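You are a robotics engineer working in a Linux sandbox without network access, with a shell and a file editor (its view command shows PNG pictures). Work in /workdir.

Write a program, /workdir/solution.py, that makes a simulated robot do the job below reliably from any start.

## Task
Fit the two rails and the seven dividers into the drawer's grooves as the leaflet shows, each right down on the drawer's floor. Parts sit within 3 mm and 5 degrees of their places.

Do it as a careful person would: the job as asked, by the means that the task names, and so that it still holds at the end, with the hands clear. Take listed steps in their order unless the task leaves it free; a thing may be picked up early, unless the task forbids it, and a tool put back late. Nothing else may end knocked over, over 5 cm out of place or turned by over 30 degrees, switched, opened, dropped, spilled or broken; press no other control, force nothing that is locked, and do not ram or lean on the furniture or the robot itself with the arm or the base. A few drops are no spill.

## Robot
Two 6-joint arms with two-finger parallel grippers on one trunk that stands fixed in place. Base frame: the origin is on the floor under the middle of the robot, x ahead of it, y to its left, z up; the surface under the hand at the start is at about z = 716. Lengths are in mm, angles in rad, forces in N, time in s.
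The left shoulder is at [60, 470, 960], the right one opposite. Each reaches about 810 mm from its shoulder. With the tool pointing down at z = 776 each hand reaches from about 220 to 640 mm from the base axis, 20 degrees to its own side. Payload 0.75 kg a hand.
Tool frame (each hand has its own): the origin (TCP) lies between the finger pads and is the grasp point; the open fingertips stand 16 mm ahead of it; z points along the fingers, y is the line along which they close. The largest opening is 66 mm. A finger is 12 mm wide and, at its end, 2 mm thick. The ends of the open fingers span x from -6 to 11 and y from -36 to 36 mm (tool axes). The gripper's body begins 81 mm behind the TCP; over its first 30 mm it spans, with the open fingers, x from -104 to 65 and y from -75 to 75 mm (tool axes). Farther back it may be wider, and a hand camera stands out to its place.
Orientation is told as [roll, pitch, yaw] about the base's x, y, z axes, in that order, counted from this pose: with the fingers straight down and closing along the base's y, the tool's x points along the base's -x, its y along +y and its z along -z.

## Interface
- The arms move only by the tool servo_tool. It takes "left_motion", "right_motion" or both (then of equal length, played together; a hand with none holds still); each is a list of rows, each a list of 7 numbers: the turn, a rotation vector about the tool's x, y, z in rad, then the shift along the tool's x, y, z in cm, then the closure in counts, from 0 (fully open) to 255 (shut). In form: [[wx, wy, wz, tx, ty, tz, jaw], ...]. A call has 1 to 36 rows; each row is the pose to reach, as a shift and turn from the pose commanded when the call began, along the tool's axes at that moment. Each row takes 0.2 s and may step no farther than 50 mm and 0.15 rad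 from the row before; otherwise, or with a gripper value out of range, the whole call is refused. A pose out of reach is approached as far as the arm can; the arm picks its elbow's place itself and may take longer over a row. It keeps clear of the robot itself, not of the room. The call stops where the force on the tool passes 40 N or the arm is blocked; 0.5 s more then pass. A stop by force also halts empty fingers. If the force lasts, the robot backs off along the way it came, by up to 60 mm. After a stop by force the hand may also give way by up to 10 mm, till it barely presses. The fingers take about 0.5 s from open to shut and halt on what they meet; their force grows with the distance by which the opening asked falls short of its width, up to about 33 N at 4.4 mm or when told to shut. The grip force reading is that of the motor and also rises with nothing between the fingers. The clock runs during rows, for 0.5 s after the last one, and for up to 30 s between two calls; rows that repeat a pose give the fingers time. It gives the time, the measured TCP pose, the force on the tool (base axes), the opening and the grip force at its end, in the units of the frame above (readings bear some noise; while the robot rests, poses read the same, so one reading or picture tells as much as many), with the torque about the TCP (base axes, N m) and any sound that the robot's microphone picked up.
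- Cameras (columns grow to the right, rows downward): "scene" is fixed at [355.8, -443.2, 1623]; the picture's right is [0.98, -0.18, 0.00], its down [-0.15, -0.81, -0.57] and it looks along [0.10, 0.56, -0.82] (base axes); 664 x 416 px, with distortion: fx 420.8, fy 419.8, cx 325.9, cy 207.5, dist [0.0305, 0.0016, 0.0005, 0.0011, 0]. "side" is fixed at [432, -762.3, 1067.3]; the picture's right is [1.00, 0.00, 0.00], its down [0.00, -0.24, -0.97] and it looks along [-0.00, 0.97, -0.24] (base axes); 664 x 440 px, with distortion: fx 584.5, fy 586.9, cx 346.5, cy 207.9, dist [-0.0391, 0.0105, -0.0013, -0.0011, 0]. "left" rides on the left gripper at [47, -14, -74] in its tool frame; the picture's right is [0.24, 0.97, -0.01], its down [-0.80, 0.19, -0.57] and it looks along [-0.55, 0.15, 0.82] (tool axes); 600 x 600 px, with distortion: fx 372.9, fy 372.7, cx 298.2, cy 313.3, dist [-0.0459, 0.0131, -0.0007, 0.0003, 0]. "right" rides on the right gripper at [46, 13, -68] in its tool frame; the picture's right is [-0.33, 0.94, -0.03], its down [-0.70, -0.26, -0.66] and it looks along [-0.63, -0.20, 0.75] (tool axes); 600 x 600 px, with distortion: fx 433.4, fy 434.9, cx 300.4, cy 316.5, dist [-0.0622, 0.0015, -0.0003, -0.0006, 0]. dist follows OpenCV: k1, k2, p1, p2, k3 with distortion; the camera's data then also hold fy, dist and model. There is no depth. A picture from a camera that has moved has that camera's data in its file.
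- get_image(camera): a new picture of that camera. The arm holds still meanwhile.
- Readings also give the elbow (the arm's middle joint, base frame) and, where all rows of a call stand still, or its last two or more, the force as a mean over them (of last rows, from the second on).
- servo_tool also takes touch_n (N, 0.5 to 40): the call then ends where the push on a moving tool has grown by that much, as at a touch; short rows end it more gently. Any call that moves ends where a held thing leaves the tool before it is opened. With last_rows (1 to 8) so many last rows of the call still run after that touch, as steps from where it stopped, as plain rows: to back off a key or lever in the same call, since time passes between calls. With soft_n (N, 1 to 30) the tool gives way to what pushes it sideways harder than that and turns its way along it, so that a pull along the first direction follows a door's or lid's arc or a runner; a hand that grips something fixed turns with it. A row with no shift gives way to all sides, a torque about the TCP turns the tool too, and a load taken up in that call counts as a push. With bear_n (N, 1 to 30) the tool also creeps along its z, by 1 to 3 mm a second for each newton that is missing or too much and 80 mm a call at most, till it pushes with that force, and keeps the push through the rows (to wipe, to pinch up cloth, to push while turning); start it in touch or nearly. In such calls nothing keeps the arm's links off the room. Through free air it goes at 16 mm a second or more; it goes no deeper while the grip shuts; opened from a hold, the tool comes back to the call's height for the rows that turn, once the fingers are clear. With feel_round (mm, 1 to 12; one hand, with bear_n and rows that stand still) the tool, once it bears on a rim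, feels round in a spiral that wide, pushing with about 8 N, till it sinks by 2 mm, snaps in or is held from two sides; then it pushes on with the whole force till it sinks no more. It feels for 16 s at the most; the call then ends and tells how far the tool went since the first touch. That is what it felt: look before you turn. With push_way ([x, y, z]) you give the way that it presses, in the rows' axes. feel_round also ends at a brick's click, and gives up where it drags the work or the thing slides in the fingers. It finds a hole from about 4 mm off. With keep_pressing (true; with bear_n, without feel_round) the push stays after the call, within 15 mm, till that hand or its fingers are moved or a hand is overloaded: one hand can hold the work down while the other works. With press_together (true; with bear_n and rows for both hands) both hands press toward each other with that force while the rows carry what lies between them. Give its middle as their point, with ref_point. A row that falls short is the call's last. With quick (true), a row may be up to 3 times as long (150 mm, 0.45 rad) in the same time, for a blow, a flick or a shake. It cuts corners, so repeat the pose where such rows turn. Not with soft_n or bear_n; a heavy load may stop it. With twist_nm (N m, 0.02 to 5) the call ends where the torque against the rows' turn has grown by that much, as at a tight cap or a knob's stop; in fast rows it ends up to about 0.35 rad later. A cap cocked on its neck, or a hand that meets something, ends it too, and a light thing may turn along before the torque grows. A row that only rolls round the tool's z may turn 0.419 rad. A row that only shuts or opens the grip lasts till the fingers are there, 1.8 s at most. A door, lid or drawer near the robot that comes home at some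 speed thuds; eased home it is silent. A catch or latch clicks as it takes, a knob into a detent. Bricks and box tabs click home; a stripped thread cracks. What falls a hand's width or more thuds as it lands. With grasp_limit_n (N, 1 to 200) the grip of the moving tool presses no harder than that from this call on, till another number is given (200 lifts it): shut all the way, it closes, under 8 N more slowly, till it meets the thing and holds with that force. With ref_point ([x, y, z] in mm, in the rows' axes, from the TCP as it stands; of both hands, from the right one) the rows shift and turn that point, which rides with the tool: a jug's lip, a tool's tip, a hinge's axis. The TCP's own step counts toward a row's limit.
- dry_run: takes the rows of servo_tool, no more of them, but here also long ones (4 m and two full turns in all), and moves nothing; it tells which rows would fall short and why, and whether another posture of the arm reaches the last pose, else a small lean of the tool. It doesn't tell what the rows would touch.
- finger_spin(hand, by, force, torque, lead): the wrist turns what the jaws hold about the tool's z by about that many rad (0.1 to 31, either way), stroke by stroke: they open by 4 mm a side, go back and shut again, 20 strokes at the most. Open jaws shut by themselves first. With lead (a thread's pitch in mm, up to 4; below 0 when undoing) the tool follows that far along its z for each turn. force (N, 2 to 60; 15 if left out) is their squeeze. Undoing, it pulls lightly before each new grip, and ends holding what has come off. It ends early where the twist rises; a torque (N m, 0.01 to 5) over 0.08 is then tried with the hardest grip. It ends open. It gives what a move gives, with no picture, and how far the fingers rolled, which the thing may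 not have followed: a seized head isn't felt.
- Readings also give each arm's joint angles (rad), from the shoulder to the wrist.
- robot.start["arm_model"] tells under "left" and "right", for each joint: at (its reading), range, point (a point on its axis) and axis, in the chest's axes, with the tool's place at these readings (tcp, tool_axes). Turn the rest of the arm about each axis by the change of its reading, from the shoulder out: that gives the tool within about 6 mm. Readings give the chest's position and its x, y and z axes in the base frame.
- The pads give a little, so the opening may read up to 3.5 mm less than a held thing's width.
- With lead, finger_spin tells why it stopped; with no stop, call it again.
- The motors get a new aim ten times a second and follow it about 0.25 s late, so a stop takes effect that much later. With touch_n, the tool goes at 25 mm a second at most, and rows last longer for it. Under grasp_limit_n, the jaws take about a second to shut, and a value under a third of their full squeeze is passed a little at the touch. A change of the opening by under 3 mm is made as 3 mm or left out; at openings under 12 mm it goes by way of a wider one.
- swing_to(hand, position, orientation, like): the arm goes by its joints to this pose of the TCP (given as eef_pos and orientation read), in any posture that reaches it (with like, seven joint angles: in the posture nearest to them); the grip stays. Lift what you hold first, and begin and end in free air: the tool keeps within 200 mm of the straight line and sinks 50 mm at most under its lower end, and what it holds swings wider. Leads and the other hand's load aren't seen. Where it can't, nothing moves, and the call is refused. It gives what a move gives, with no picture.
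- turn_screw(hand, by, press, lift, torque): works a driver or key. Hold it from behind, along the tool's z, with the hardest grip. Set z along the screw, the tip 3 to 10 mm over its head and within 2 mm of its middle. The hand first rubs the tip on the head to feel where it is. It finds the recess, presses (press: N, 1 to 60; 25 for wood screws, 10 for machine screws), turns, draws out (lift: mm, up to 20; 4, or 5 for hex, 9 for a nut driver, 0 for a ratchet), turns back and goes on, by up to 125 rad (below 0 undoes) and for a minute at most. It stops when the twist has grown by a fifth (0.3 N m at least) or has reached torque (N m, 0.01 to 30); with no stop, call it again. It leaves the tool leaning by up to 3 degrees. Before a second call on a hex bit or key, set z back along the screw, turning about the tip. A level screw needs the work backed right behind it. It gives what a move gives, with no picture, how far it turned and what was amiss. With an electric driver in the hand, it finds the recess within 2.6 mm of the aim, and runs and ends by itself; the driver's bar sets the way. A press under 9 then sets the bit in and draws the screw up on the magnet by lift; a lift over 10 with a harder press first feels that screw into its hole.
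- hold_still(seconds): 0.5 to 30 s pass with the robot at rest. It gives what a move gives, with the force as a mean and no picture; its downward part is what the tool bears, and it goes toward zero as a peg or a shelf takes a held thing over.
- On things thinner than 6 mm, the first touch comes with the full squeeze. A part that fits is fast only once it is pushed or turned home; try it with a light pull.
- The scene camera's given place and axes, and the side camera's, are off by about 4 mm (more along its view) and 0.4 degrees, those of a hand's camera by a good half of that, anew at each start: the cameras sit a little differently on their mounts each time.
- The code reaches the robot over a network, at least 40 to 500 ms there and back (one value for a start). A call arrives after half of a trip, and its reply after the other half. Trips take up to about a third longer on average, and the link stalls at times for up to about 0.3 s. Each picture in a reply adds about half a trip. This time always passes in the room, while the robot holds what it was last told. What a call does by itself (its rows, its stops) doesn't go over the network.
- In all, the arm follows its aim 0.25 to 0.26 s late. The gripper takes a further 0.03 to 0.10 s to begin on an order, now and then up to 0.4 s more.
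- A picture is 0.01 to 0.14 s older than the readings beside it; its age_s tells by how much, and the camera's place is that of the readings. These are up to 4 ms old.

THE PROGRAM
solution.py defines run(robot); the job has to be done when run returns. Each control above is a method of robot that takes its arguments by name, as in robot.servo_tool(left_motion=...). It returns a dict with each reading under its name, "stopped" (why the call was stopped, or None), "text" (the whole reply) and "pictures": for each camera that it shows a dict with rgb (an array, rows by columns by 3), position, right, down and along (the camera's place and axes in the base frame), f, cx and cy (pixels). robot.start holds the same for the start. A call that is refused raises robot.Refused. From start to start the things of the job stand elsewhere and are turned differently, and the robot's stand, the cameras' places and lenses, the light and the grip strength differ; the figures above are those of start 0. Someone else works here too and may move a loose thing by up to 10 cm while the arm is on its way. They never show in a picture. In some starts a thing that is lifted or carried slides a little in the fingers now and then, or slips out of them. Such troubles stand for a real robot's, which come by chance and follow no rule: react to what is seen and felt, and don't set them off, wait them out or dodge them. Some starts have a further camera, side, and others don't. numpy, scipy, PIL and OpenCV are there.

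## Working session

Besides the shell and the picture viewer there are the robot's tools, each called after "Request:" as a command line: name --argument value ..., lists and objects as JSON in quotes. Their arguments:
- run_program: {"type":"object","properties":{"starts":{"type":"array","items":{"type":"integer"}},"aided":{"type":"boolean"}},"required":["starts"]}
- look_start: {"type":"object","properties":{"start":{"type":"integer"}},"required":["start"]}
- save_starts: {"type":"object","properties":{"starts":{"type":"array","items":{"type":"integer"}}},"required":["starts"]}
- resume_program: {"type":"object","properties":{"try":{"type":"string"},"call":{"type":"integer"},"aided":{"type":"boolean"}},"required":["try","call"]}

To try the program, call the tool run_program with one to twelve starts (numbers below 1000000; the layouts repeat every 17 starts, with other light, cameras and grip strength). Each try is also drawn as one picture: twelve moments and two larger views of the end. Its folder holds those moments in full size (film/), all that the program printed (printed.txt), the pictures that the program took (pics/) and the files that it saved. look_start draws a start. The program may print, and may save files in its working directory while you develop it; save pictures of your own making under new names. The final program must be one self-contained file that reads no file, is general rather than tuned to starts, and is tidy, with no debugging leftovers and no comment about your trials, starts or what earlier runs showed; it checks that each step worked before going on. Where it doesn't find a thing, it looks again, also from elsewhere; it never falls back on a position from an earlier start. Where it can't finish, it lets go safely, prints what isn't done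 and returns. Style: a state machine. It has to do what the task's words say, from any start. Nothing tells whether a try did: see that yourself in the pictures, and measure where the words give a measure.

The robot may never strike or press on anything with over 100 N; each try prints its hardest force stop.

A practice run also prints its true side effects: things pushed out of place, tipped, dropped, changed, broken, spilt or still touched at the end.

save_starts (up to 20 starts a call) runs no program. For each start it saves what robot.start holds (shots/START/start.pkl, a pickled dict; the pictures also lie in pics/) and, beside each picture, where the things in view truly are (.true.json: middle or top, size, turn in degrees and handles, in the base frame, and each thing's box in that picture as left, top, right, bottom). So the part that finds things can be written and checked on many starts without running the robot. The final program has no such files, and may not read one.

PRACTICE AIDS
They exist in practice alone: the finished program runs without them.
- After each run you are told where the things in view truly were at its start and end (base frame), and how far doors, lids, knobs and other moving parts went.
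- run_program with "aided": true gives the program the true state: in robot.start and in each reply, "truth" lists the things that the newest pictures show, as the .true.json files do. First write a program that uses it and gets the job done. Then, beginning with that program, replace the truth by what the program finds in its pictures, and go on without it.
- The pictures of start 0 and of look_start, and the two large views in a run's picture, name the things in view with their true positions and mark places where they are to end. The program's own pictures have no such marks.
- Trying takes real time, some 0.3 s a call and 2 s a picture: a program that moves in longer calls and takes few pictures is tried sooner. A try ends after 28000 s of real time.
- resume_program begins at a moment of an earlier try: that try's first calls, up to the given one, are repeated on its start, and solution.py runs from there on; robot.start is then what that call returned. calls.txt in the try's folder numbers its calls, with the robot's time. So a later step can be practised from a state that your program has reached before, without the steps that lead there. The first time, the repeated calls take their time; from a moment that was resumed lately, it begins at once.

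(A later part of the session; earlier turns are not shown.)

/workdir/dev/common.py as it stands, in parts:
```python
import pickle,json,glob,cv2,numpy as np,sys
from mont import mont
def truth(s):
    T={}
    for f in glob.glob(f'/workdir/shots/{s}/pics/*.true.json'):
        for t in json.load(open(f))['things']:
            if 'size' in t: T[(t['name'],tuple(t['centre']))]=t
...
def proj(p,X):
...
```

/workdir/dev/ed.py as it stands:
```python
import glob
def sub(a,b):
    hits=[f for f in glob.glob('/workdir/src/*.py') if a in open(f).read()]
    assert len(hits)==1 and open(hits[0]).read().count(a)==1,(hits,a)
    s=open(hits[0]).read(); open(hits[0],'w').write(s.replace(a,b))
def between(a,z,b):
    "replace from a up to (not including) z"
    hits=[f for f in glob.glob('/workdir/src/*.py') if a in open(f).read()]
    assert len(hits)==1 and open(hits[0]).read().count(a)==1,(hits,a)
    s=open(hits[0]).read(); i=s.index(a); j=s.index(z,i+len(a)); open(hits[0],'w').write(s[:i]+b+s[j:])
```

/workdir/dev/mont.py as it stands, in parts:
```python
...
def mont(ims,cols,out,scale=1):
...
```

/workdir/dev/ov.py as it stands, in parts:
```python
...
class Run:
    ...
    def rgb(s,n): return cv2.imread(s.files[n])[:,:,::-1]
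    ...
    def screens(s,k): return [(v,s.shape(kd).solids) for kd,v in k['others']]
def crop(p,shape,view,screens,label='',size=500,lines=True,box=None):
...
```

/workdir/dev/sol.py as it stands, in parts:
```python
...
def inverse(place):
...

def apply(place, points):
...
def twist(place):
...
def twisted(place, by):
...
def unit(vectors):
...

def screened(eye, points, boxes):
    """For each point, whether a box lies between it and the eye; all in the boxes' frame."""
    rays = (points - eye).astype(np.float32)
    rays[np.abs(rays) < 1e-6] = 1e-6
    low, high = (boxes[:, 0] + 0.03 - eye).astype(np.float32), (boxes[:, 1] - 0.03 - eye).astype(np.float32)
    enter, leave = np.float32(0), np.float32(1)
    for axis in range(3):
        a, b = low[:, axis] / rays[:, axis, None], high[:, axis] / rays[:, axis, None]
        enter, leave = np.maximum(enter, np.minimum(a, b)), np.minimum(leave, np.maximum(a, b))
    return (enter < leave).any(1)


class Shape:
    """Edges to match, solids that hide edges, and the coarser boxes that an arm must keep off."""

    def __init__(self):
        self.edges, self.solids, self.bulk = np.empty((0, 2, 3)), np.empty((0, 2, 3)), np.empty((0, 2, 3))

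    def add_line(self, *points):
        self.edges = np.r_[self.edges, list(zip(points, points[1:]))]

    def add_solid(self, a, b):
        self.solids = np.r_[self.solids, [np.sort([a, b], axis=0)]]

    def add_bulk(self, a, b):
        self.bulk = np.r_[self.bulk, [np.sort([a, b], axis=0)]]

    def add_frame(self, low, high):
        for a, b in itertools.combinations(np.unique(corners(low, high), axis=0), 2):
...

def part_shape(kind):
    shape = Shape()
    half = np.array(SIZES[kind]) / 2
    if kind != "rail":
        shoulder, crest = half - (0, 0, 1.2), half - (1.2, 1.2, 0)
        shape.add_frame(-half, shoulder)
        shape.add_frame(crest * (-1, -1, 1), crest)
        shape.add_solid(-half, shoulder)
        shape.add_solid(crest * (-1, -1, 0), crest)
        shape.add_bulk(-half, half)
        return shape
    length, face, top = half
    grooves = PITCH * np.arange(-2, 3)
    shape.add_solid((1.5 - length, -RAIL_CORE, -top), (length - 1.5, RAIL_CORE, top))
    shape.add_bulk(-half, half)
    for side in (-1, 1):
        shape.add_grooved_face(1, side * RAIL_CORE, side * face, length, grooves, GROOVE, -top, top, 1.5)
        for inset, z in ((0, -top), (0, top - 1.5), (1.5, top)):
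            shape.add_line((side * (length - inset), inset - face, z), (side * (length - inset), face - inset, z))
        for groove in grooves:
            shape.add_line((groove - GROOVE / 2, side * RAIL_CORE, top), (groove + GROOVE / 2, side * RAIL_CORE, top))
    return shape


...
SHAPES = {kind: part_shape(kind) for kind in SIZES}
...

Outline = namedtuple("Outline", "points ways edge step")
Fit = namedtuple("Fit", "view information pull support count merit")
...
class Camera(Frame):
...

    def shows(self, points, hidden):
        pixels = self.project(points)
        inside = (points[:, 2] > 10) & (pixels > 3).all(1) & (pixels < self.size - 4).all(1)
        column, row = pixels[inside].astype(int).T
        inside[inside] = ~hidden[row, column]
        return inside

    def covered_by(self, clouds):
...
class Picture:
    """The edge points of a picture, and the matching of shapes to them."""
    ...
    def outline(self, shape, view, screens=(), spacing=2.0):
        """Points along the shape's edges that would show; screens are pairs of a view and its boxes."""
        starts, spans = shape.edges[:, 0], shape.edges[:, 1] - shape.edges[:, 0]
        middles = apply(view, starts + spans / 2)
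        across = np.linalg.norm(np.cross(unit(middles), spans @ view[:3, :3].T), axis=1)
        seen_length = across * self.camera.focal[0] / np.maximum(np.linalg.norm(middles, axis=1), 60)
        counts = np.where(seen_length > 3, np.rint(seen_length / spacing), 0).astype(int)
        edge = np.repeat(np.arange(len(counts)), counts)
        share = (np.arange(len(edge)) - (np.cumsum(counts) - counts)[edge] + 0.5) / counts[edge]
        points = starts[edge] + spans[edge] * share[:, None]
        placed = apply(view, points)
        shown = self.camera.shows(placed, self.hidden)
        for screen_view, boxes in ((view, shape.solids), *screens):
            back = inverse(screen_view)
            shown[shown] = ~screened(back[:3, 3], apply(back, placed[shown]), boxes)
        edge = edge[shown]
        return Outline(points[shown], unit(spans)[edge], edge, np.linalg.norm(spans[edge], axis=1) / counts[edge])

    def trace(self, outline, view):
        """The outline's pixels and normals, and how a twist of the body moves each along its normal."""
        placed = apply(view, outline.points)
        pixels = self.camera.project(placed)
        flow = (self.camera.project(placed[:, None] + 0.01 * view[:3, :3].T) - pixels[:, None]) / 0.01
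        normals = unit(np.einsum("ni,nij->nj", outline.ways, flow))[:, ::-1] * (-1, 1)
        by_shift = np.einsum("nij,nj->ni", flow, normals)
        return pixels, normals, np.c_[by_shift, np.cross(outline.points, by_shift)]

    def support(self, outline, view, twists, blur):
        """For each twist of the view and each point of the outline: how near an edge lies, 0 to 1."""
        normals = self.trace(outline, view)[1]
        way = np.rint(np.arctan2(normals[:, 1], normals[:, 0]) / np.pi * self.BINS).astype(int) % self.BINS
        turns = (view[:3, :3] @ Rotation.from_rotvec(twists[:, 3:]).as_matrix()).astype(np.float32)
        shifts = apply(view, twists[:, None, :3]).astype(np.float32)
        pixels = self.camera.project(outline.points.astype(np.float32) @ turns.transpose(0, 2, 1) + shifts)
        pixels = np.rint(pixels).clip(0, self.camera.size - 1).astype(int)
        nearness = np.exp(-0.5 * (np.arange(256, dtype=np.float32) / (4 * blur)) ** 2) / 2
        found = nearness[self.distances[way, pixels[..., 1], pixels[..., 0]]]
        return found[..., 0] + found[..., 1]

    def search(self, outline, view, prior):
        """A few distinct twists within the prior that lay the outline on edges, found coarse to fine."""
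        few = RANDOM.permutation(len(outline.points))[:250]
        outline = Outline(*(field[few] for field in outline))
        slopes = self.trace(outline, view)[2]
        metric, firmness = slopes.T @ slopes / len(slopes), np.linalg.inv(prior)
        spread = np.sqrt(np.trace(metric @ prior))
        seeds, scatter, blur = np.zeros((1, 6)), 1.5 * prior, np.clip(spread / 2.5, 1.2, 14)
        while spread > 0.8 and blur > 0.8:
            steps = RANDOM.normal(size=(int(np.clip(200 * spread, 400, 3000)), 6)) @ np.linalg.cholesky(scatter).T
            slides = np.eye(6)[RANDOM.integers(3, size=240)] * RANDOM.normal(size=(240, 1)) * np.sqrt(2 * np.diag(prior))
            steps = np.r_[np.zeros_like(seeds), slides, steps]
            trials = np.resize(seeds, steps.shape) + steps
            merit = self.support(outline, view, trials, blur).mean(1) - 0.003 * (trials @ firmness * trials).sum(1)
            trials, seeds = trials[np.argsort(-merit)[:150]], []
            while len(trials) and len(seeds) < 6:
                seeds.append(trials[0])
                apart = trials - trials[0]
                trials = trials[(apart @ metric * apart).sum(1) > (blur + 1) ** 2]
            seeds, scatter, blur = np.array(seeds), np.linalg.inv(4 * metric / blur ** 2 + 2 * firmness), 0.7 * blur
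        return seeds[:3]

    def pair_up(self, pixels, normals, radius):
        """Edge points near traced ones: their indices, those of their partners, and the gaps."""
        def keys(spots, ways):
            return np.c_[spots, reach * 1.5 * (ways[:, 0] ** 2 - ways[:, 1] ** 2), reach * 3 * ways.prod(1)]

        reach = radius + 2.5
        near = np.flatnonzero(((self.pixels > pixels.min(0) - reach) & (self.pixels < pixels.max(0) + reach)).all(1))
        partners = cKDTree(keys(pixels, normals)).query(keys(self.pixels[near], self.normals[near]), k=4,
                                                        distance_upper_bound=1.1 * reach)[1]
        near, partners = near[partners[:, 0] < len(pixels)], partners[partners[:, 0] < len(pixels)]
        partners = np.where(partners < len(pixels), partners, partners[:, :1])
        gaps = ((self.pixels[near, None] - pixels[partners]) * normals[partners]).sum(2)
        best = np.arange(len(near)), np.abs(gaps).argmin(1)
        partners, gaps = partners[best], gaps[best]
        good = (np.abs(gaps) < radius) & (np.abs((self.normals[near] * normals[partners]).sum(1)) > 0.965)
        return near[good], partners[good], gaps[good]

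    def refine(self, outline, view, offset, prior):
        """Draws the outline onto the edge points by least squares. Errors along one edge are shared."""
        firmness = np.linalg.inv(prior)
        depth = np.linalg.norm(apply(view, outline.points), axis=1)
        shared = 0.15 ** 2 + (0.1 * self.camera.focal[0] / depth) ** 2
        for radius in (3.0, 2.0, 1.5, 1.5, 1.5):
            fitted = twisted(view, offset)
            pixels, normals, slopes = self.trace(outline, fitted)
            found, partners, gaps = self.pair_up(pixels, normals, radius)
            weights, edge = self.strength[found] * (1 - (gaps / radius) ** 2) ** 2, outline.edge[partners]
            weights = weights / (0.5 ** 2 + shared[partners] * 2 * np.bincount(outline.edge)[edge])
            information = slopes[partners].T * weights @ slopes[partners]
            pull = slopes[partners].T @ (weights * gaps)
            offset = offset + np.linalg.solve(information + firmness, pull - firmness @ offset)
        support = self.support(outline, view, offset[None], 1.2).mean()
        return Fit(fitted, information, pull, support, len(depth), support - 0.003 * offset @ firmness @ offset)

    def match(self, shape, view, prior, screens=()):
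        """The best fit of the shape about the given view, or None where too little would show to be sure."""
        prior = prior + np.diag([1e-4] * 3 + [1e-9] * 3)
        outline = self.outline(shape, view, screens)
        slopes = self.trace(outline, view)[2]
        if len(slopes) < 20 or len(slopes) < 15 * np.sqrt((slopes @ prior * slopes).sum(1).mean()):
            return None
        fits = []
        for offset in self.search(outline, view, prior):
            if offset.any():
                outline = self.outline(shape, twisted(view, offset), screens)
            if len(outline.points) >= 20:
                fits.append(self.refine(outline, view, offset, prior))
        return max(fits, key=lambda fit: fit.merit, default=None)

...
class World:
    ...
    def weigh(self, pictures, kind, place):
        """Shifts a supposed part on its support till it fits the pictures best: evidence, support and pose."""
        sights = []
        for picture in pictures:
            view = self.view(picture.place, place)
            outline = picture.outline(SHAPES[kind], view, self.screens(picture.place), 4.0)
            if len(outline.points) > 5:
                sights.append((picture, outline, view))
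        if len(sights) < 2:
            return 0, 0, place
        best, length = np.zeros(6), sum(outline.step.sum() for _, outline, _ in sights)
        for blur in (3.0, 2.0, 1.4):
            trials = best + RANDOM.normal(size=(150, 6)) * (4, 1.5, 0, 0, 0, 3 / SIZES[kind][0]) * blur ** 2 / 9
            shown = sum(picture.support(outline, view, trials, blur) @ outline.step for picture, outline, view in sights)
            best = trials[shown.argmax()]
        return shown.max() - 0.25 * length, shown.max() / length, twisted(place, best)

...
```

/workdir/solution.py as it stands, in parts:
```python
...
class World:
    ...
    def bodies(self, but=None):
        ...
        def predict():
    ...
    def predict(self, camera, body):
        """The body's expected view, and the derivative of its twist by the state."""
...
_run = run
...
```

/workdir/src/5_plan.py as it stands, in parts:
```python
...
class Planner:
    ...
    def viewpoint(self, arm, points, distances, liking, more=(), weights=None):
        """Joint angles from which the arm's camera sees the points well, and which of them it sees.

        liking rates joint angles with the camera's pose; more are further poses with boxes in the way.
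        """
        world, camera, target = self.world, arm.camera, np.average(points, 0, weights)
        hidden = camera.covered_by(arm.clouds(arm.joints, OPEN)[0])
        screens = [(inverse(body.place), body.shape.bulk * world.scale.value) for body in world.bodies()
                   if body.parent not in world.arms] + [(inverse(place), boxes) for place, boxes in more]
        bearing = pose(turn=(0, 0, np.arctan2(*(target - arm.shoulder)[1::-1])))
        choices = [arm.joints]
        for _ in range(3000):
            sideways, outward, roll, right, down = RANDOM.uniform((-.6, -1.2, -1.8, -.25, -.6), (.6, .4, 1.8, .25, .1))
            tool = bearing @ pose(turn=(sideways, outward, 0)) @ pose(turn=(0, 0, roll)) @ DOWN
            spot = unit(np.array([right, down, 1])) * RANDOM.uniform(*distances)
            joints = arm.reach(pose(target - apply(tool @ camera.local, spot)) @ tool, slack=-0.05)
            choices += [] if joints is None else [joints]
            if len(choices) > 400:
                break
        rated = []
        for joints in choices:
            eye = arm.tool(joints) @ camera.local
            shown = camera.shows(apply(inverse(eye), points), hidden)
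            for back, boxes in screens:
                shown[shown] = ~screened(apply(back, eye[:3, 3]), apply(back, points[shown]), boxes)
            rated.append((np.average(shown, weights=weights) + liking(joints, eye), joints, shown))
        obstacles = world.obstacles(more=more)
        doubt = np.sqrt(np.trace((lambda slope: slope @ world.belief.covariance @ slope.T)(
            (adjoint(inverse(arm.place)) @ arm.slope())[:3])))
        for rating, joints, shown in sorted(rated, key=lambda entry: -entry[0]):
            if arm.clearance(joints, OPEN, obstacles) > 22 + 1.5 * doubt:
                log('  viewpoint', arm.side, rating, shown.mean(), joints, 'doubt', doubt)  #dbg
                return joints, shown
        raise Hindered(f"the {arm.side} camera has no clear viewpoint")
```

View /workdir/view/a.png

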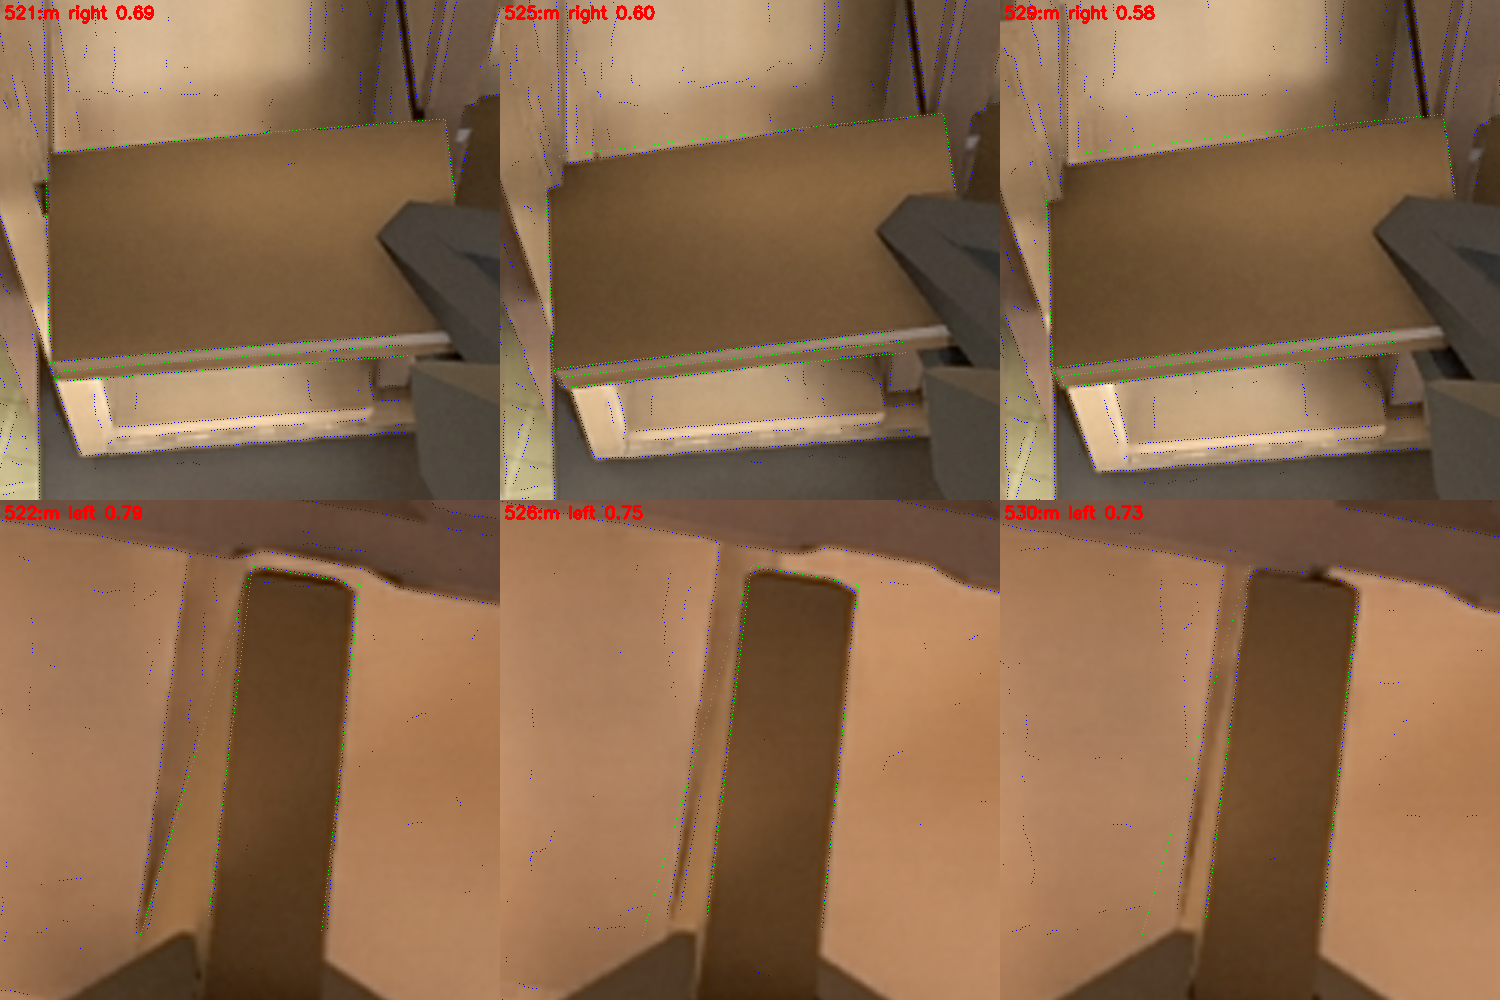

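```bash
cd /workdir && cat > dev/replay.py <<'E'
"replay a run with its own code; dump every match problem: ./py dev/replay.py 010_9 ..."
import sys,glob,pickle,importlib.util,cv2,numpy as np,zlib
def rundir(r): return glob.glob(f'/workdir/runs/{r.split("_")[0].zfill(3)}_start{r.split("_")[1]}')[0]
class Stop(BaseException): pass
class Tape:
    class Refused(Exception): pass
    def __init__(s,d,upto=None):
        s.start,s.C=pickle.load(open(d+'/calls.pkl','rb')); s.i=0; s.upto=upto or len(s.C)
        num=lambda f:int(f.split('/')[-1].split('_')[0]); s.files=dict(zip([i+1 for i,c in enumerate(s.C) if c[0]=='get_image'],sorted([f for f in glob.glob(d+'/pics/*.png') if num(f)],key=num)))
    def __getattr__(s,n):
        def f(**k):
            if s.i>=s.upto: raise Stop()
            name,kk,o=s.C[s.i]; s.i+=1
            if name!=n: print('diverged at',s.i,name,n); raise Stop()
            if isinstance(o,str): raise s.Refused(o)
            if n=='get_image':
                o=dict(o,pictures={k['camera']:dict(o['pictures'][k['camera']],rgb=cv2.imread(s.files[s.i])[:,:,::-1].copy())})
            return o
        return f
def load(d):
    spec=importlib.util.spec_from_file_location('m',d+'/solution.py'); m=importlib.util.module_from_spec(spec); spec.loader.exec_module(m); return m
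if __name__=='__main__':
  for r in sys.argv[1:]:
    d=rundir(r); m=load(d); t=Tape(d); out=[]; st=['']
    def log(*a):
        if a[0]=='STATE': st[0]=a[1]
    def spy(w,p,b,fit):
        view,sl=w.predict(p.camera,b)
        out.append(dict(n=t.i,file=t.files[t.i],cam=p.camera.name,kind=b.kind,view=view,prior=sl@w.belief.covariance@sl.T,others=[(o.kind,w.view(p.camera.place,o.place)) for o in w.bodies(b)],hidden=zlib.compress(np.packbits(p.hidden).tobytes()),fit=fit.view,merit=fit.merit,state=st[0],own=b.parent is p.camera.parent,held=isinstance(b.parent,m.Arm),fitted=any(s.part is b for s in w.slots)))
    m.spy=spy; m.log=log
    try: m._run(t)
    except Stop: pass
    print(r,t.i,len(t.C),len(out)); pickle.dump(out,open(d+'/probs.pkl','wb'))
E
(./py dev/replay.py 010_9 010_0 010_14 & ./py dev/replay.py 010_10 010_13 010_3; wait)
```

```text
the left arm does not reach
Not done: medium divider in groove 2, medium divider in groove 4
010_10 555 555 646
All parts are fitted.
010_13 455 455 531
Not done: medium divider in groove 2, medium divider in groove 4
010_3 540 540 730
Not done: medium divider in groove 2, medium divider in groove 4
010_9 471 471 528
Not done: medium divider in groove 4
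010_0 480 480 459
the left arm was stopped: None
Not done: short divider in groove 1, short divider in groove 3, short divider in groove 5, medium divider in groove 2, medium divider in groove 4
010_14 372 372 414
```

```bash
cd /workdir && cp -r src /tmp/src010 && cat > /tmp/e1.py <<'E'
from ed import *
between('def screened(','class Shape:','''def first_hits(eye, points, boxes):
    """For each point, at what multiple of the way from the eye a box is met; all in the boxes' frame."""
    rays = (points - eye).astype(np.float32)
    rays[np.abs(rays) < 1e-6] = 1e-6
    low, high = (boxes[:, 0] + 0.03 - eye).astype(np.float32), (boxes[:, 1] - 0.03 - eye).astype(np.float32)
    enter, leave = np.float32(0), np.float32(np.inf)
    for axis in range(3):
        a, b = low[:, axis] / rays[:, axis, None], high[:, axis] / rays[:, axis, None]
        enter, leave = np.maximum(enter, np.minimum(a, b)), np.minimum(leave, np.maximum(a, b))
    return np.where(enter < leave, enter, np.inf).min(1, initial=np.inf)


def unscreened(points, screens):
    """Which points show from the origin; screens are pairs of a pose and boxes in its frame."""
    shown = np.ones(len(points), bool)
    for place, boxes in screens:
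        back = inverse(place)
        shown[shown] = first_hits(back[:3, 3], apply(back, points[shown]), boxes) >= 1
    return shown


''')
sub('''    def shows(self, points, hidden):''','''    def shows(self, points, hidden, screens):''')
sub('''        inside[inside] = ~hidden[row, column]
''','''        inside[inside] = ~hidden[row, column]
        inside[inside] = unscreened(points[inside], screens)
''')
between('''        placed = apply(view, points)
        shown = self.camera.shows''','    def trace(','''        shown = self.camera.shows(apply(view, points), self.hidden, [(view, shape.solids), *screens])
        points, edge, eye = points[shown], edge[shown], inverse(view)[:3, 3]
        beside = 0.2 * unit(np.cross(points - eye, spans[edge]))
        crease = np.isfinite(first_hits(eye, points + beside, shape.solids) + first_hits(eye, points - beside, shape.solids))
        return Outline(points, unit(spans)[edge], edge, np.linalg.norm(spans[edge], axis=1) / counts[edge],
                       np.where(crease, shape.crease_weight, 1.0))

''')
sub('"points ways edge step"','"points ways edge step weight"')
sub('''    """Edges to match, solids that hide edges, and the coarser boxes that an arm must keep off."""

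    def __init__(self):
''','''    """Edges to match, solids that hide edges, and the coarser boxes that an arm must keep off.

    Edges within the silhouette often show poorly; crease_weight tells how much they count.
    """

    def __init__(self, crease_weight=1.0):
        self.crease_weight = crease_weight
''')
sub('''def part_shape(kind):
    shape = Shape()''','''def part_shape(kind):
    shape = Shape(0.3)''')
sub('''            merit = self.support(outline, view, trials, blur).mean(1) - 0.003 * (trials @ firmness * trials).sum(1)''',
'''            merit = self.support(outline, view, trials, blur) - 0.003 * (trials @ firmness * trials).sum(1)''')
sub('''        """For each twist of the view and each point of the outline: how near an edge lies, 0 to 1."""''','''        """For each twist of the view, the share of the outline that lies on edges."""''')
sub('''        return found[..., 0] + found[..., 1]''','''        return (found[..., 0] + found[..., 1]) @ outline.weight / outline.weight.sum()''')
sub('''        support = self.support(outline, view, offset[None], 1.2).mean()''','''        support = self.support(outline, view, offset[None], 1.2)[0]''')
sub('''    def match(self, shape, view, prior, screens=()):''','''    def clutter(self, shape, outline, view, screens):
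        """The length of edges on the plain upper faces of the shape, as a share of its outline."""
        pixels, back = self.trace(outline, view)[0], inverse(view)
        stray = self.within(pixels, 0)
        stray = stray[cKDTree(pixels).query(self.pixels[stray])[0] > 3]
        if not len(stray):
            return 0.0
        rays = self.camera.rays(self.pixels[stray])
        depths = first_hits(back[:3, 3], apply(back, rays), shape.solids)
        stray, spots = stray[depths < np.inf], (rays * depths[:, None])[depths < np.inf]
        counted = unscreened(spots, screens) & (apply(back, spots)[:, 2] > -10)
        return (self.strength[stray] ** 2) @ counted / (2 * outline.weight.sum())

    def match(self, shape, view, prior, screens=()):''')
sub('''        near = np.flatnonzero(((self.pixels > pixels.min(0) - reach) & (self.pixels < pixels.max(0) + reach)).all(1))
''','''        near = self.within(pixels, reach)
''')
sub('''    def pair_up(self''','''    def within(self, pixels, margin):
        """The indices of the edge points in the box around these pixels."""
        return np.flatnonzero(((self.pixels > pixels.min(0) - margin) & (self.pixels < pixels.max(0) + margin)).all(1))

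    def pair_up(self''')
sub('''        best, length = np.zeros(6), sum(outline.step.sum() for _, outline, _ in sights)
''','''        best, lengths = np.zeros(6), np.array([outline.step @ outline.weight for _, outline, _ in sights])
''')
sub('''            shown = sum(picture.support(outline, view, trials, blur) @ outline.step for picture, outline, view in sights)''','''            shown = lengths @ [picture.support(outline, view, trials, blur) for picture, outline, view in sights]''')
sub('''        return shown.max() - 0.25 * length, shown.max() / length, twisted(place, best)''','''        return shown.max() - 0.25 * lengths.sum(), shown.max() / lengths.sum(), twisted(place, best)''')
between('''        screens = [(inverse(body.place), body.shape.bulk''','        bearing = ','''        screens = [(body.place, body.shape.bulk * world.scale.value) for body in world.bodies()
                   if body.parent not in world.arms] + list(more)
''')
between('''            shown = camera.shows(apply(inverse(eye), points), hidden)''','            rated.append','''            back = inverse(eye)
            shown = camera.shows(apply(back, points), hidden, [(back @ place, boxes) for place, boxes in screens])
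''')
E
./py /tmp/e1.py && ./build && cat > dev/vb.py <<'E'
"features of true and false fits of parts"
from ov import *
import zlib
rng=np.random.default_rng(1); out=[]
def feats(p,shape,view,screens):
    o=p.outline(shape,view,screens)
    if len(o.points)<10: return None
    sil=o.weight==1; z=np.zeros((1,6))
    s=lambda m: p.support(o._replace(weight=m*1.),view,z,1.2)[0] if m.any() else 0
    return [sil.sum(),(~sil).sum(),s(sil),s(~sil),p.clutter(shape,o,view,screens)*o.weight.sum()]
for r in sys.argv[2:]:
    R=Run(r); last=None
    for k in pickle.load(open(R.d+'/probs.pkl','rb')):
        if k['kind']=='drawer' or (k['fitted'] and rng.random()<.85): continue
        if last!=k['n']:
            cam=R.cams[k['cam']]; rgb=R.rgb(k['n']); hid=np.unpackbits(np.frombuffer(zlib.decompress(k['hidden']),np.uint8)).reshape(rgb.shape[:2])>0
            p=Picture(cam,rgb,hid); last=k['n']
        sh=SHAPES[k['kind']]; sc=R.screens(k); row=dict(run=r,n=k['n'],kind=k['kind'],state=k['state'],own=k['own'],old=k['merit'],fitted=k['fitted'])
        sg=rng.choice([-1,1],3)
        for name,d in (('true',np.zeros(6)),('far',np.r_[sg[0]*rng.uniform(10,50),sg[1]*rng.uniform(14,40),0,0,0,rng.normal()*.1]),('along',np.r_[sg[0]*rng.uniform(10,20),0,0,0,0,0]),('up',np.r_[0,0,sg[0]*rng.uniform(8,20),0,0,0])):
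            pr=k['prior'] if name in('true','far') else k['prior']*min(1,1/k['prior'][0,0],1/k['prior'][2,2])
            f=p.match(sh,twisted(k['view'],d),pr,sc)
            if f and (ft:=feats(p,sh,f.view,sc)): row[name]=ft+[(f.support-f.merit)]
        out.append(row)
pickle.dump(out,open(sys.argv[1],'wb'))
E
time (./py dev/vb.py /tmp/vb0.pkl 010_9 010_0 010_14 & ./py dev/vb.py /tmp/vb1.pkl 010_10 010_13 010_3; wait)
cat > dev/vb2.py <<'E'
import pickle,numpy as np
np.set_printoptions(precision=2,suppress=True,linewidth=200)
D=sum([pickle.load(open(f'/tmp/vb{i}.pkl','rb')) for i in (0,1)],[])
D=[d for d in D if not(d['run']=='010_3' and d['n']>=397)]
def merit(f,w,l): return (f[0]*f[2]+w*f[1]*f[3]-l*f[4])/(f[0]+w*f[1])-f[5]
for grp,sel in (('rail',lambda d:d['kind']=='rail'),('div',lambda d:d['kind']!='rail')):
  for w,l in ((1,0),(.5,0),(.3,0),(.15,0),(.5,.5),(.3,.5),(.3,1),(.15,.5),(.15,1)):
    s=f'{grp} w{w} l{l}'
    for name,q in (('true',(0,1,3,10,50)),('far',(50,90,97,99)),('along',(50,90)),('up',(50,90))):
        v=[merit(d[name],w,l) for d in D if sel(d) and name in d]; s+=f' | {name} {np.percentile(v,q)}'
    print(s)
E
./py dev/vb2.py
```

```text
1578 solution.py
rail w1 l0 | true [0.09 0.19 0.28 0.42 0.6 ] | far [0.04 0.13 0.26 0.34] | along [0.35 0.49] | up [0.21 0.4 ]
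rail w0.5 l0 | true [0.1  0.2  0.29 0.43 0.62] | far [0.04 0.15 0.28 0.39] | along [0.41 0.54] | up [0.19 0.42]
rail w0.3 l0 | true [0.07 0.21 0.29 0.43 0.64] | far [0.04 0.17 0.29 0.45] | along [0.45 0.58] | up [0.18 0.46]
rail w0.15 l0 | true [0.03 0.21 0.29 0.44 0.66] | far [0.03 0.19 0.31 0.49] | along [0.5  0.63] | up [0.17 0.5 ]
rail w0.5 l0.5 | true [-0.38  0.01  0.25  0.4   0.59] | far [-0.02  0.05  0.16  0.3 ] | along [0.3  0.45] | up [0.06 0.39]
rail w0.3 l0.5 | true [-0.5  -0.03  0.24  0.4   0.6 ] | far [-0.04  0.05  0.16  0.32] | along [0.31 0.47] | up [0.   0.41]
rail w0.3 l1 | true [-1.24 -0.2   0.16  0.3   0.56] | far [-0.15  0.01  0.09  0.22] | along [0.18 0.41] | up [-0.16  0.38]
rail w0.15 l0.5 | true [-0.64 -0.07  0.22  0.38  0.6 ] | far [-0.06  0.05  0.19  0.35] | along [0.33 0.5 ] | up [-0.06  0.45]
rail w0.15 l1 | true [-1.56 -0.28  0.08  0.29  0.56] | far [-0.2   0.01  0.12  0.24] | along [0.16 0.42] | up [-0.27  0.41]
div w1 l0 | true [0.08 0.17 0.26 0.4  0.57] | far [0.02 0.2  0.3  0.41] | along [0.3  0.52] | up [0.21 0.44]
div w0.5 l0 | true [0.1  0.22 0.26 0.42 0.6 ] | far [0.02 0.2  0.31 0.4 ] | along [0.32 0.54] | up [0.22 0.46]
div w0.3 l0 | true [0.11 0.25 0.27 0.42 0.62] | far [0.02 0.2  0.33 0.4 ] | along [0.34 0.57] | up [0.24 0.49]
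div w0.15 l0 | true [0.12 0.25 0.29 0.43 0.65] | far [0.02 0.2  0.34 0.41] | along [0.35 0.58] | up [0.25 0.5 ]
div w0.5 l0.5 | true [-0.12  0.17  0.26  0.41  0.59] | far [-0.03  0.1   0.23  0.31] | along [0.26 0.51] | up [0.14 0.43]
div w0.3 l0.5 | true [-0.17  0.2   0.27  0.41  0.61] | far [-0.04  0.1   0.23  0.33] | along [0.26 0.52] | up [0.14 0.46]
div w0.3 l1 | true [-0.57  0.12  0.26  0.39  0.6 ] | far [-0.12  0.06  0.18  0.31] | along [0.19 0.5 ] | up [0.06 0.44]
div w0.15 l0.5 | true [-0.23  0.22  0.27  0.42  0.63] | far [-0.05  0.1   0.23  0.33] | along [0.27 0.55] | up [0.14 0.49]
div w0.15 l1 | true [-0.74  0.12  0.25  0.4   0.62] | far [-0.14  0.05  0.19  0.32] | along [0.19 0.52] | up [0.05 0.47]
real	3m41.184s
user	6m4.492s
sys	0m15.784s
```

```bash
cd /workdir && cat >> dev/vb2.py <<'E'
print()
for d in D:
    if 'true' in d and merit(d['true'],.3,.7)<.3: print(d['run'][4:],d['n'],d['kind'],d['state'],'own' if d['own'] else '','F' if d['fitted'] else '',f"{d['old']:.2f}>{merit(d['true'],.3,.7):.2f}",np.round(d['true'],2).tolist(),end=' | ')
E
./py dev/vb2.py | tail -1
```

```text
9 101 rail enter   0.46>0.19 [187.0, 594.0, 0.42, 0.53, 126.64, 0.04] | 9 102 rail enter own  0.13>-0.17 [251.0, 425.0, 0.17, 0.11, 174.97, 0.0] | 9 104 rail lower   0.27>0.16 [143.0, 313.0, 0.23, 0.38, 27.36, 0.04] | 9 105 rail lower own  0.09>-0.28 [253.0, 429.0, 0.12, 0.08, 207.07, 0.01] | 9 107 rail lower   0.37>0.23 [140.0, 233.0, 0.27, 0.46, 19.81, 0.04] | 9 108 rail lower own  0.16>-0.09 [246.0, 420.0, 0.11, 0.19, 115.76, 0.0] | 9 159 long lower   0.41>0.25 [45.0, 30.0, 0.39, 0.62, 12.56, 0.01] | 9 313 rail enter  F 0.23>0.01 [150.0, 284.0, 0.56, 0.06, 124.36, 0.0] | 9 370 medium pick   0.11>0.09 [96.0, 210.0, 0.3, 0.03, 22.52, 0.01] | 9 387 medium pick   0.20>0.17 [108.0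, 215.0, 0.39, 0.03, 18.96, 0.01] | 9 404 medium pick   0.18>0.17 [110.0, 225.0, 0.42, 0.04, 24.36, 0.0] | 9 422 medium pick   0.22>0.19 [107.0, 215.0, 0.37, 0.06, 13.96, 0.01] | 9 439 medium pick   0.11>0.06 [98.0, 224.0, 0.26, 0.04, 25.86, 0.0] | 9 456 medium pick   0.08>-0.00 [162.0, 209.0, 0.13, 0.04, 35.88, 0.0] | 0 255 short lower   0.28>0.29 [17.0, 32.0, 0.51, 0.09, 0.07, 0.06] | 14 161 rail check   0.26>0.25 [358.0, 754.0, 0.32, 0.32, 15.41, 0.05] | 14 211 rail enter  F 0.25>0.23 [221.0, 610.0, 0.3, 0.25, 22.45, 0.01] | 14 288 short align   0.25>0.26 [129.0, 21.0, 0.26, 0.29, 0.0, 0.01] | 14 294 rail enter  F 0.21>0.23 [251.0, 499.0, 0.28, 0.19, 4.6, 0.01] | 14 294 short enter   0.23>0.24 [128.0, 23.0, 0.26, 0.13, 0.0, 0.01] | 14 297 short enter   0.27>0.29 [129.0, 23.0, 0.3, 0.21, 0.0, 0.01] | 14 301 short enter   0.23>0.25 [97.0, 23.0, 0.26, 0.11, 0.0, 0.0] | 14 305 short enter   0.26>0.26 [97.0, 23.0, 0.28, 0.15, 0.47, 0.01] | 14 315 short align   0.26>0.26 [131.0, 23.0, 0.28, 0.18, 0.0, 0.01] | 14 319 short enter   0.26>0.26 [131.0, 22.0, 0.28, 0.21, 0.0, 0.01] | 14 322 rail enter  F 0.20>0.22 [251.0, 492.0, 0.27, 0.18, 5.48, 0.01] | 14 322 short enter   0.29>0.30 [130.0, 22.0, 0.31, 0.19, 0.0, 0.01] | 14 326 short enter   0.26>0.27 [97.0, 23.0, 0.28, 0.15, 0.0, 0.0] | 14 330 short enter   0.26>0.28 [97.0, 22.0, 0.29, 0.12, 0.4, 0.0] | 14 334 short enter   0.25>0.25 [96.0, 22.0, 0.27, 0.19, 1.95, 0.01] | 14 340 short align   0.23>0.25 [133.0, 23.0, 0.25, 0.22, 0.0, 0.0] | 14 346 short enter   0.26>0.27 [127.0, 23.0, 0.28, 0.23, 0.0, 0.0] | 14 350 short enter   0.25>0.27 [97.0, 23.0, 0.28, 0.11, 0.0, 0.0] | 14 361 short lower   0.26>0.29 [42.0, 22.0, 0.31, 0.17, 0.0, 0.0] | 14 365 short lower   0.25>0.25 [43.0, 23.0, 0.26, 0.26, 0.15, 0.01] | 14 369 short lower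   0.21>0.22 [49.0, 17.0, 0.23, 0.18, 0.0, 0.01] | 14 370 rail lower  F 0.14>-0.80 [290.0, 622.0, 0.37, 0.07, 709.94, 0.0] | 10 226 rail enter  F 0.34>0.26 [0.0, 37.0, 0.0, 0.34, 1.23, 0.0] | 10 386 short pick   0.34>-0.27 [89.0, 215.0, 0.44, 0.1, 123.31, 0.01] | 10 403 short pick   0.14>-0.33 [93.0, 221.0, 0.36, 0.08, 127.46, 0.01] | 10 420 short pick   0.35>-0.30 [90.0, 215.0, 0.42, 0.09, 124.05, 0.02] | 10 443 rail enter  F 0.32>0.27 [280.0, 430.0, 0.37, 0.32, 50.12, 0.0] | 10 552 medium enter   0.28>0.27 [145.0, 104.0, 0.32, 0.19, 6.33, 0.01] | 13 64 rail enter own  0.51>0.28 [241.0, 450.0, 0.49, 0.52, 116.86, 0.0] | 13 68 rail enter own  0.50>0.22 [240.0, 450.0, 0.48, 0.52, 144.45, 0.01] | 13 105 rail lower own  0.38>0.29 [236.0, 425.0, 0.47, 0.38, 74.2, 0.01] | 13 165 long enter own  0.33>0.22 [152.0, 172.0, 0.52, 0.14, 57.25, 0.01] | 13 311 short pick   0.28>0.16 [160.0, 211.0, 0.39, 0.21, 53.31, 0.01] | 13 356 rail lower  F 0.24>0.28 [54.0, 10.0, 0.3, 0.02, 0.0, 0.0] | 13 444 rail enter  F 0.20>0.07 [38.0, 14.0, 0.0, 0.78, 0.0, 0.02] | 3 89 rail enter own  0.21>-0.14 [198.0, 357.0, 0.28, 0.18, 167.34, 0.0] | 3 98 rail lower own  0.29>0.14 [205.0, 356.0, 0.36, 0.27, 82.18, 0.01] | 3 317 rail enter  F 0.47>0.22 [47.0, 97.0, 0.25, 0.59, 17.1, 0.0] | 3 361 rail lower  F 0.48>0.25 [418.0, 753.0, 0.39, 0.53, 173.11, 0.0] | 
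```

```bash
cd /workdir && cat > dev/pv.py <<'E'
"show match problems (after replay): ./py dev/pv.py 010_9 370:m ..."
from ov import *
import zlib
ims=[]
for a in sys.argv[1:]:
    if '_' in a: R=Run(a); P=pickle.load(open(R.d+'/probs.pkl','rb')); continue
    n,kd=a.split(':'); k=[k for k in P if k['n']==int(n) and k['kind'][0]==kd][-1]
    cam=R.cams[k['cam']]; rgb=R.rgb(k['n']); hid=np.unpackbits(np.frombuffer(zlib.decompress(k['hidden']),np.uint8)).reshape(rgb.shape[:2])>0
    p=Picture(cam,rgb,hid); sh=R.shape(k['kind'])
    f=p.match(sh,k['view'],k['prior']+np.diag([1.5,1.5,1.5,.03,.03,.03])**2,R.screens(k))
    u=np.array([1,1,1,1e3,1e3,1e3])
    print(a,'sd',(np.sqrt(np.diag(k['prior']))*u).round(1),'wide',f and ((twist(inverse(k['view'])@f.view)*u).round(1),round(f.support,2)))
    ims.append(crop(p,sh,k['fit'],R.screens(k),f'{a} {k["merit"]:.2f}'))
mont(ims,3 if len(ims)!=4 else 2,'view/a.png',1 if len(ims)<=6 else .8)
E
rm -f view/a.png; ./py dev/pv.py 010_9 370:m 102:r 010_10 386:s 010_13 311:s 68:r 010_14 288:s
```

```text
370:m sd [0.6 0.3 0.4 2.9 2.  3.7] wide (array([-1.8, -1.1,  0.7,  3.7, -9. ,  2.9]), np.float64(0.43))
102:r sd [0.2 0.  0.2 1.9 1.4 0.9] wide (array([-0.5,  0.5, -8.1, 18.2,  4.2, -1.7]), np.float64(0.82))
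386:s sd [0.5 0.2 0.4 2.3 1.8 3.4] wide (array([ 0.4,  2.7,  1.4,  6.4, -5.9, -2.5]), np.float64(0.78))
311:s sd [0.4 0.2 0.2 2.4 1.6 4. ] wide (array([-0.3,  1.8,  1.2,  5.9,  3.8, -6.1]), np.float64(0.61))
68:r sd [0.2 0.1 0.2 2.1 1.3 0.9] wide (array([-0. ,  0.7, -0.4, 34.2,  0.5, -1.6]), np.float64(0.81))
288:s sd [ 0.8  0.6  1.   4.  12.5  4.2] wide (array([  0.1,  -0. ,  -1. ,  12.4,  21.8, -13. ]), np.float64(0.29))
```

View /workdir/view/a.png

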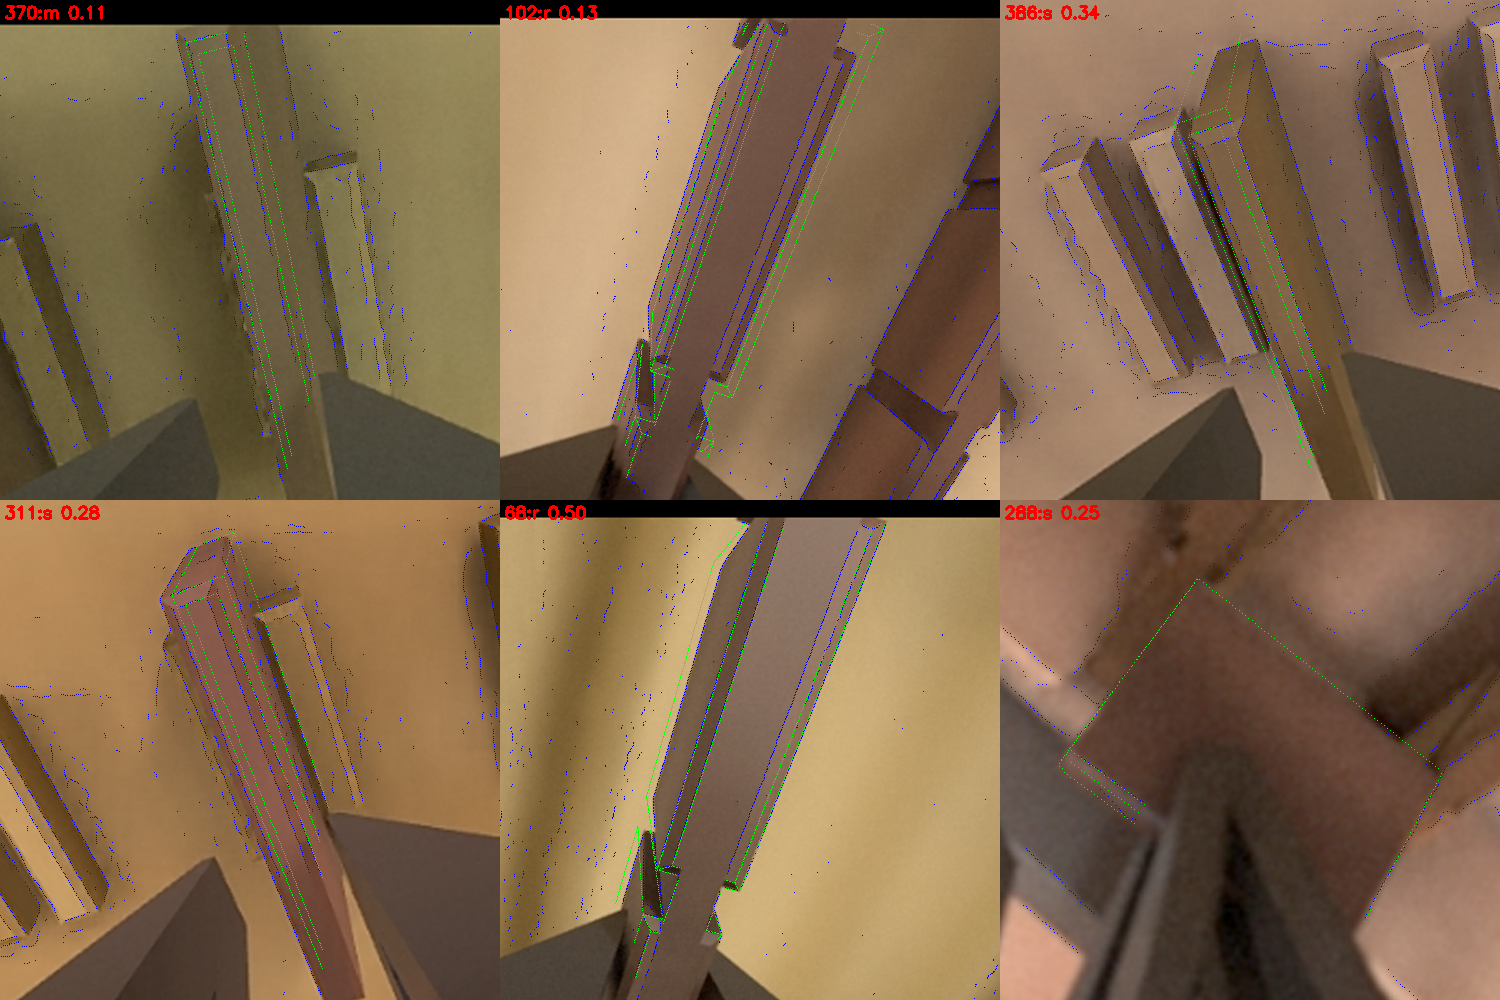

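```bash
cd /workdir && ./lg 10 9 80 114 | grep -v "STATE\|miss" | cut -c1-150; for s in 0 3 9 10 13 14; do echo -n "$s: "; grep -A14 "STATE carry\|STATE set_down" runs/010_start$s/log.txt | grep "in hand" | sed 's/.*in hand \[ *//' | awk '{printf "(%.0f %.0f %.0f) ",$1,$3,$5}'; echo; done; grep -h "see .* drawer n [0-9][0-9] \|see .* drawer n 1[0-9][0-9] " runs/010_start*/log.txt | awk '{print $7,$9,$11}' | sort -n | tr '\n' ';' | cut -c1-1500
```

```text
[85 199s] width 10.10
[91 218s] feet [ 0.1 0.39 106.48 0.09 0.19 104.15] over rims [50.82 48.49] in hand [ 0.22 -0.33 0.94 -22.21 0.79 0.78] True
[94 222s] feet [ 1.68 1.45 58.95 1.4 1.31 71.34] over rims [ 3.28 15.67] in hand [ 0.38 -0.31 1.17 -23.3 -0.58 1. ] True
[98 226s] feet [ 0.69 -0.57 48.39 0.46 -0.85 59.93] over rims [-7.27 4.26] in hand [ 0.36 -0.32 1.2 -24.4 1.12 1.19] True
[98 226s] IN rail 0 0
[99 229s] slid [-0.62 -0.73 47.45 -0.88 -0.78 59.43]
[102 232s] feet [-0.23 -0.88 40.24 -0.24 -0.53 43.42] over rims [-15.43 -12.25] in hand [ 0.61 -0.28 1.83 -23.65 13.5 1.13] True
[102 232s] IN rail 1 0
[105 237s] feet [-0.35 -0.08 7.76 -0.35 -0.95 8.27] over rims [-47.91 -47.4 ] in hand [ 0.68 -0.26 1.89 -23.6 12.96 1.07] False
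[105 237s] ROCK rail 6
[108 244s] feet [ 0.68 -0.83 -0.22 0.58 -0.51 7.08] over rims [-55.89 -48.59] in hand [ 1.35 -0.35 -2.01 -23.7 -14.35 1.6 ] True
[108 244s] ROCK rail 12
[111 252s] feet [-0.49 -1.12 0.24 -0.5 0.33 1.64] over rims [-55.44 -54.04] in hand [ 1.29 -0.33 -3.52 -25.49 -22.09 2.11] True
[111 252s] ROCK rail 20
0: (1 1 -8) (1 1 -9) (1 -1 3) (-0 -0 15) (-0 1 -5) (-0 -1 11) (-0 -2 -9) (1 0 -14) (2 2 -1) (-1 1 -1) (-0 -0 -11) (2 4 -19) (-1 0 2) 
3: (-0 0 3) (-0 1 1) (-1 1 3) (-0 1 -0) (-1 1 -2) (0 0 10) (-1 -0 -1) (1 1 15) (1 2 -6) (-0 -1 -3) (0 2 -2) (-11 -0 -2) 
9: (1 -5 -79) (0 -4 -74) (0 1 1) (-2 -4 34) (-2 1 -6) (-1 1 -4) (1 0 -2) (-3 -4 -6) (-2 2 -7) 
10: (-0 1 5) (1 2 0) (1 2 0) (1 -2 -3) (-1 -1 2) (2 3 -1) (1 -0 6) (-0 1 1) (-1 1 -7) (0 1 9) (-1 -0 -12) (1 3 -5) (1 2 -1) (-1 1 4) 
13: (0 0 -3) (0 0 -4) (1 -0 -4) (-0 2 -6) (0 0 -6) (2 1 -10) (-0 2 -7) (-1 -1 -7) (-2 0 10) (1 2 -3) (1 3 1) (1 -1 2) (1 2 -4) 
14: (-0 -1 6) (1 1 5) (0 1 6) (0 2 8) (0 -1 -4) (-0 3 2) (0 1 -8) (-0 0 -7) (-0 -0 -5) (-1 2 -25) 
20 0.46 0.58;27 0.24 0.35;27 0.99 0.34;28 0.53 1.02;29 0.59 0.80;29 0.97 0.15;29 0.99 2.26;31 0.98 0.67;32 0.82 0.04;35 0.67 0.37;36 0.28 1.05;36 0.56 0.67;37 0.65 0.29;43 0.94 0.48;44 0.89 0.99;45 0.78 0.40;49 0.63 0.84;49 0.77 0.07;52 0.91 0.24;54 0.91 0.91;59 0.94 0.07;61 0.66 0.81;61 0.67 0.11;63 0.83 7.70;63 0.84 4.47;63 0.85 6.08;63 0.86 9.53;64 0.37 0.26;64 0.78 0.22;64 0.85 3.12;65 0.80 11.76;65 0.93 0.06;66 0.14 0.55;68 0.98 4.01;70 0.84 1.05;70 0.98 0.42;71 0.69 0.04;71 0.72 9.46;73 0.76 1.37;73 0.76 1.84;75 0.42 0.25;75 0.73 7.20;75 0.77 2.80;76 0.65 1.82;76 0.95 0.25;77 0.72 0.07;77 0.73 0.36;79 0.74 1.32;81 0.77 0.22;81 0.93 1.81;84 0.76 0.58;86 0.74 0.10;88 0.56 25.97;88 0.56 33.05;88 0.92 1.44;89 0.58 31.64;90 0.41 1.89;90 0.74 2.18;90 0.95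 0.40;91 0.30 12.89;92 0.96 1.93;92 0.98 0.24;94 0.44 0.46;95 0.89 0.35;99 0.97 0.38;101 0.98 0.11;104 0.78 0.19;104 0.86 0.60;104 0.98 0.06;105 0.77 0.60;109 0.62 6.03;112 0.05 0.17;114 0.53 0.90;114 0.71 0.25;114 0.87 0.23;117 0.32 0.41;119 0.57 0.33;119 0.85 3.59;122 0.99 0.87;123 0.68 0.51;124 0.79 8.24;126 0.21 0.07;127 0.80 0.52;129 0.73 2.07;131 0.62 0.39;134 0.58 3.03;135 0.50 2.26;137 0.50 0.47;137 0.59 18.41;140 0.99 0.21;141 0.46 0.38;141 0.76 1.19;143 0.60 3.26;143 0.64 0.25;143 0.77 0.35;143 0.85 0.48;144 0.32 1.36;145 0.91 4.29;146 0.82 0.85;147 0.46 2.00;147 0.94 0.57;149 0.59 0.83;150 0.46 2.04;152 0.62 0.32;153 0.97 3.76;153 0.99 0.47;154 0.55 2.18;154 0.59 0.20;155 0.49 2.88;155 0.58 1.90;155 0.83 2.92;158 0
```

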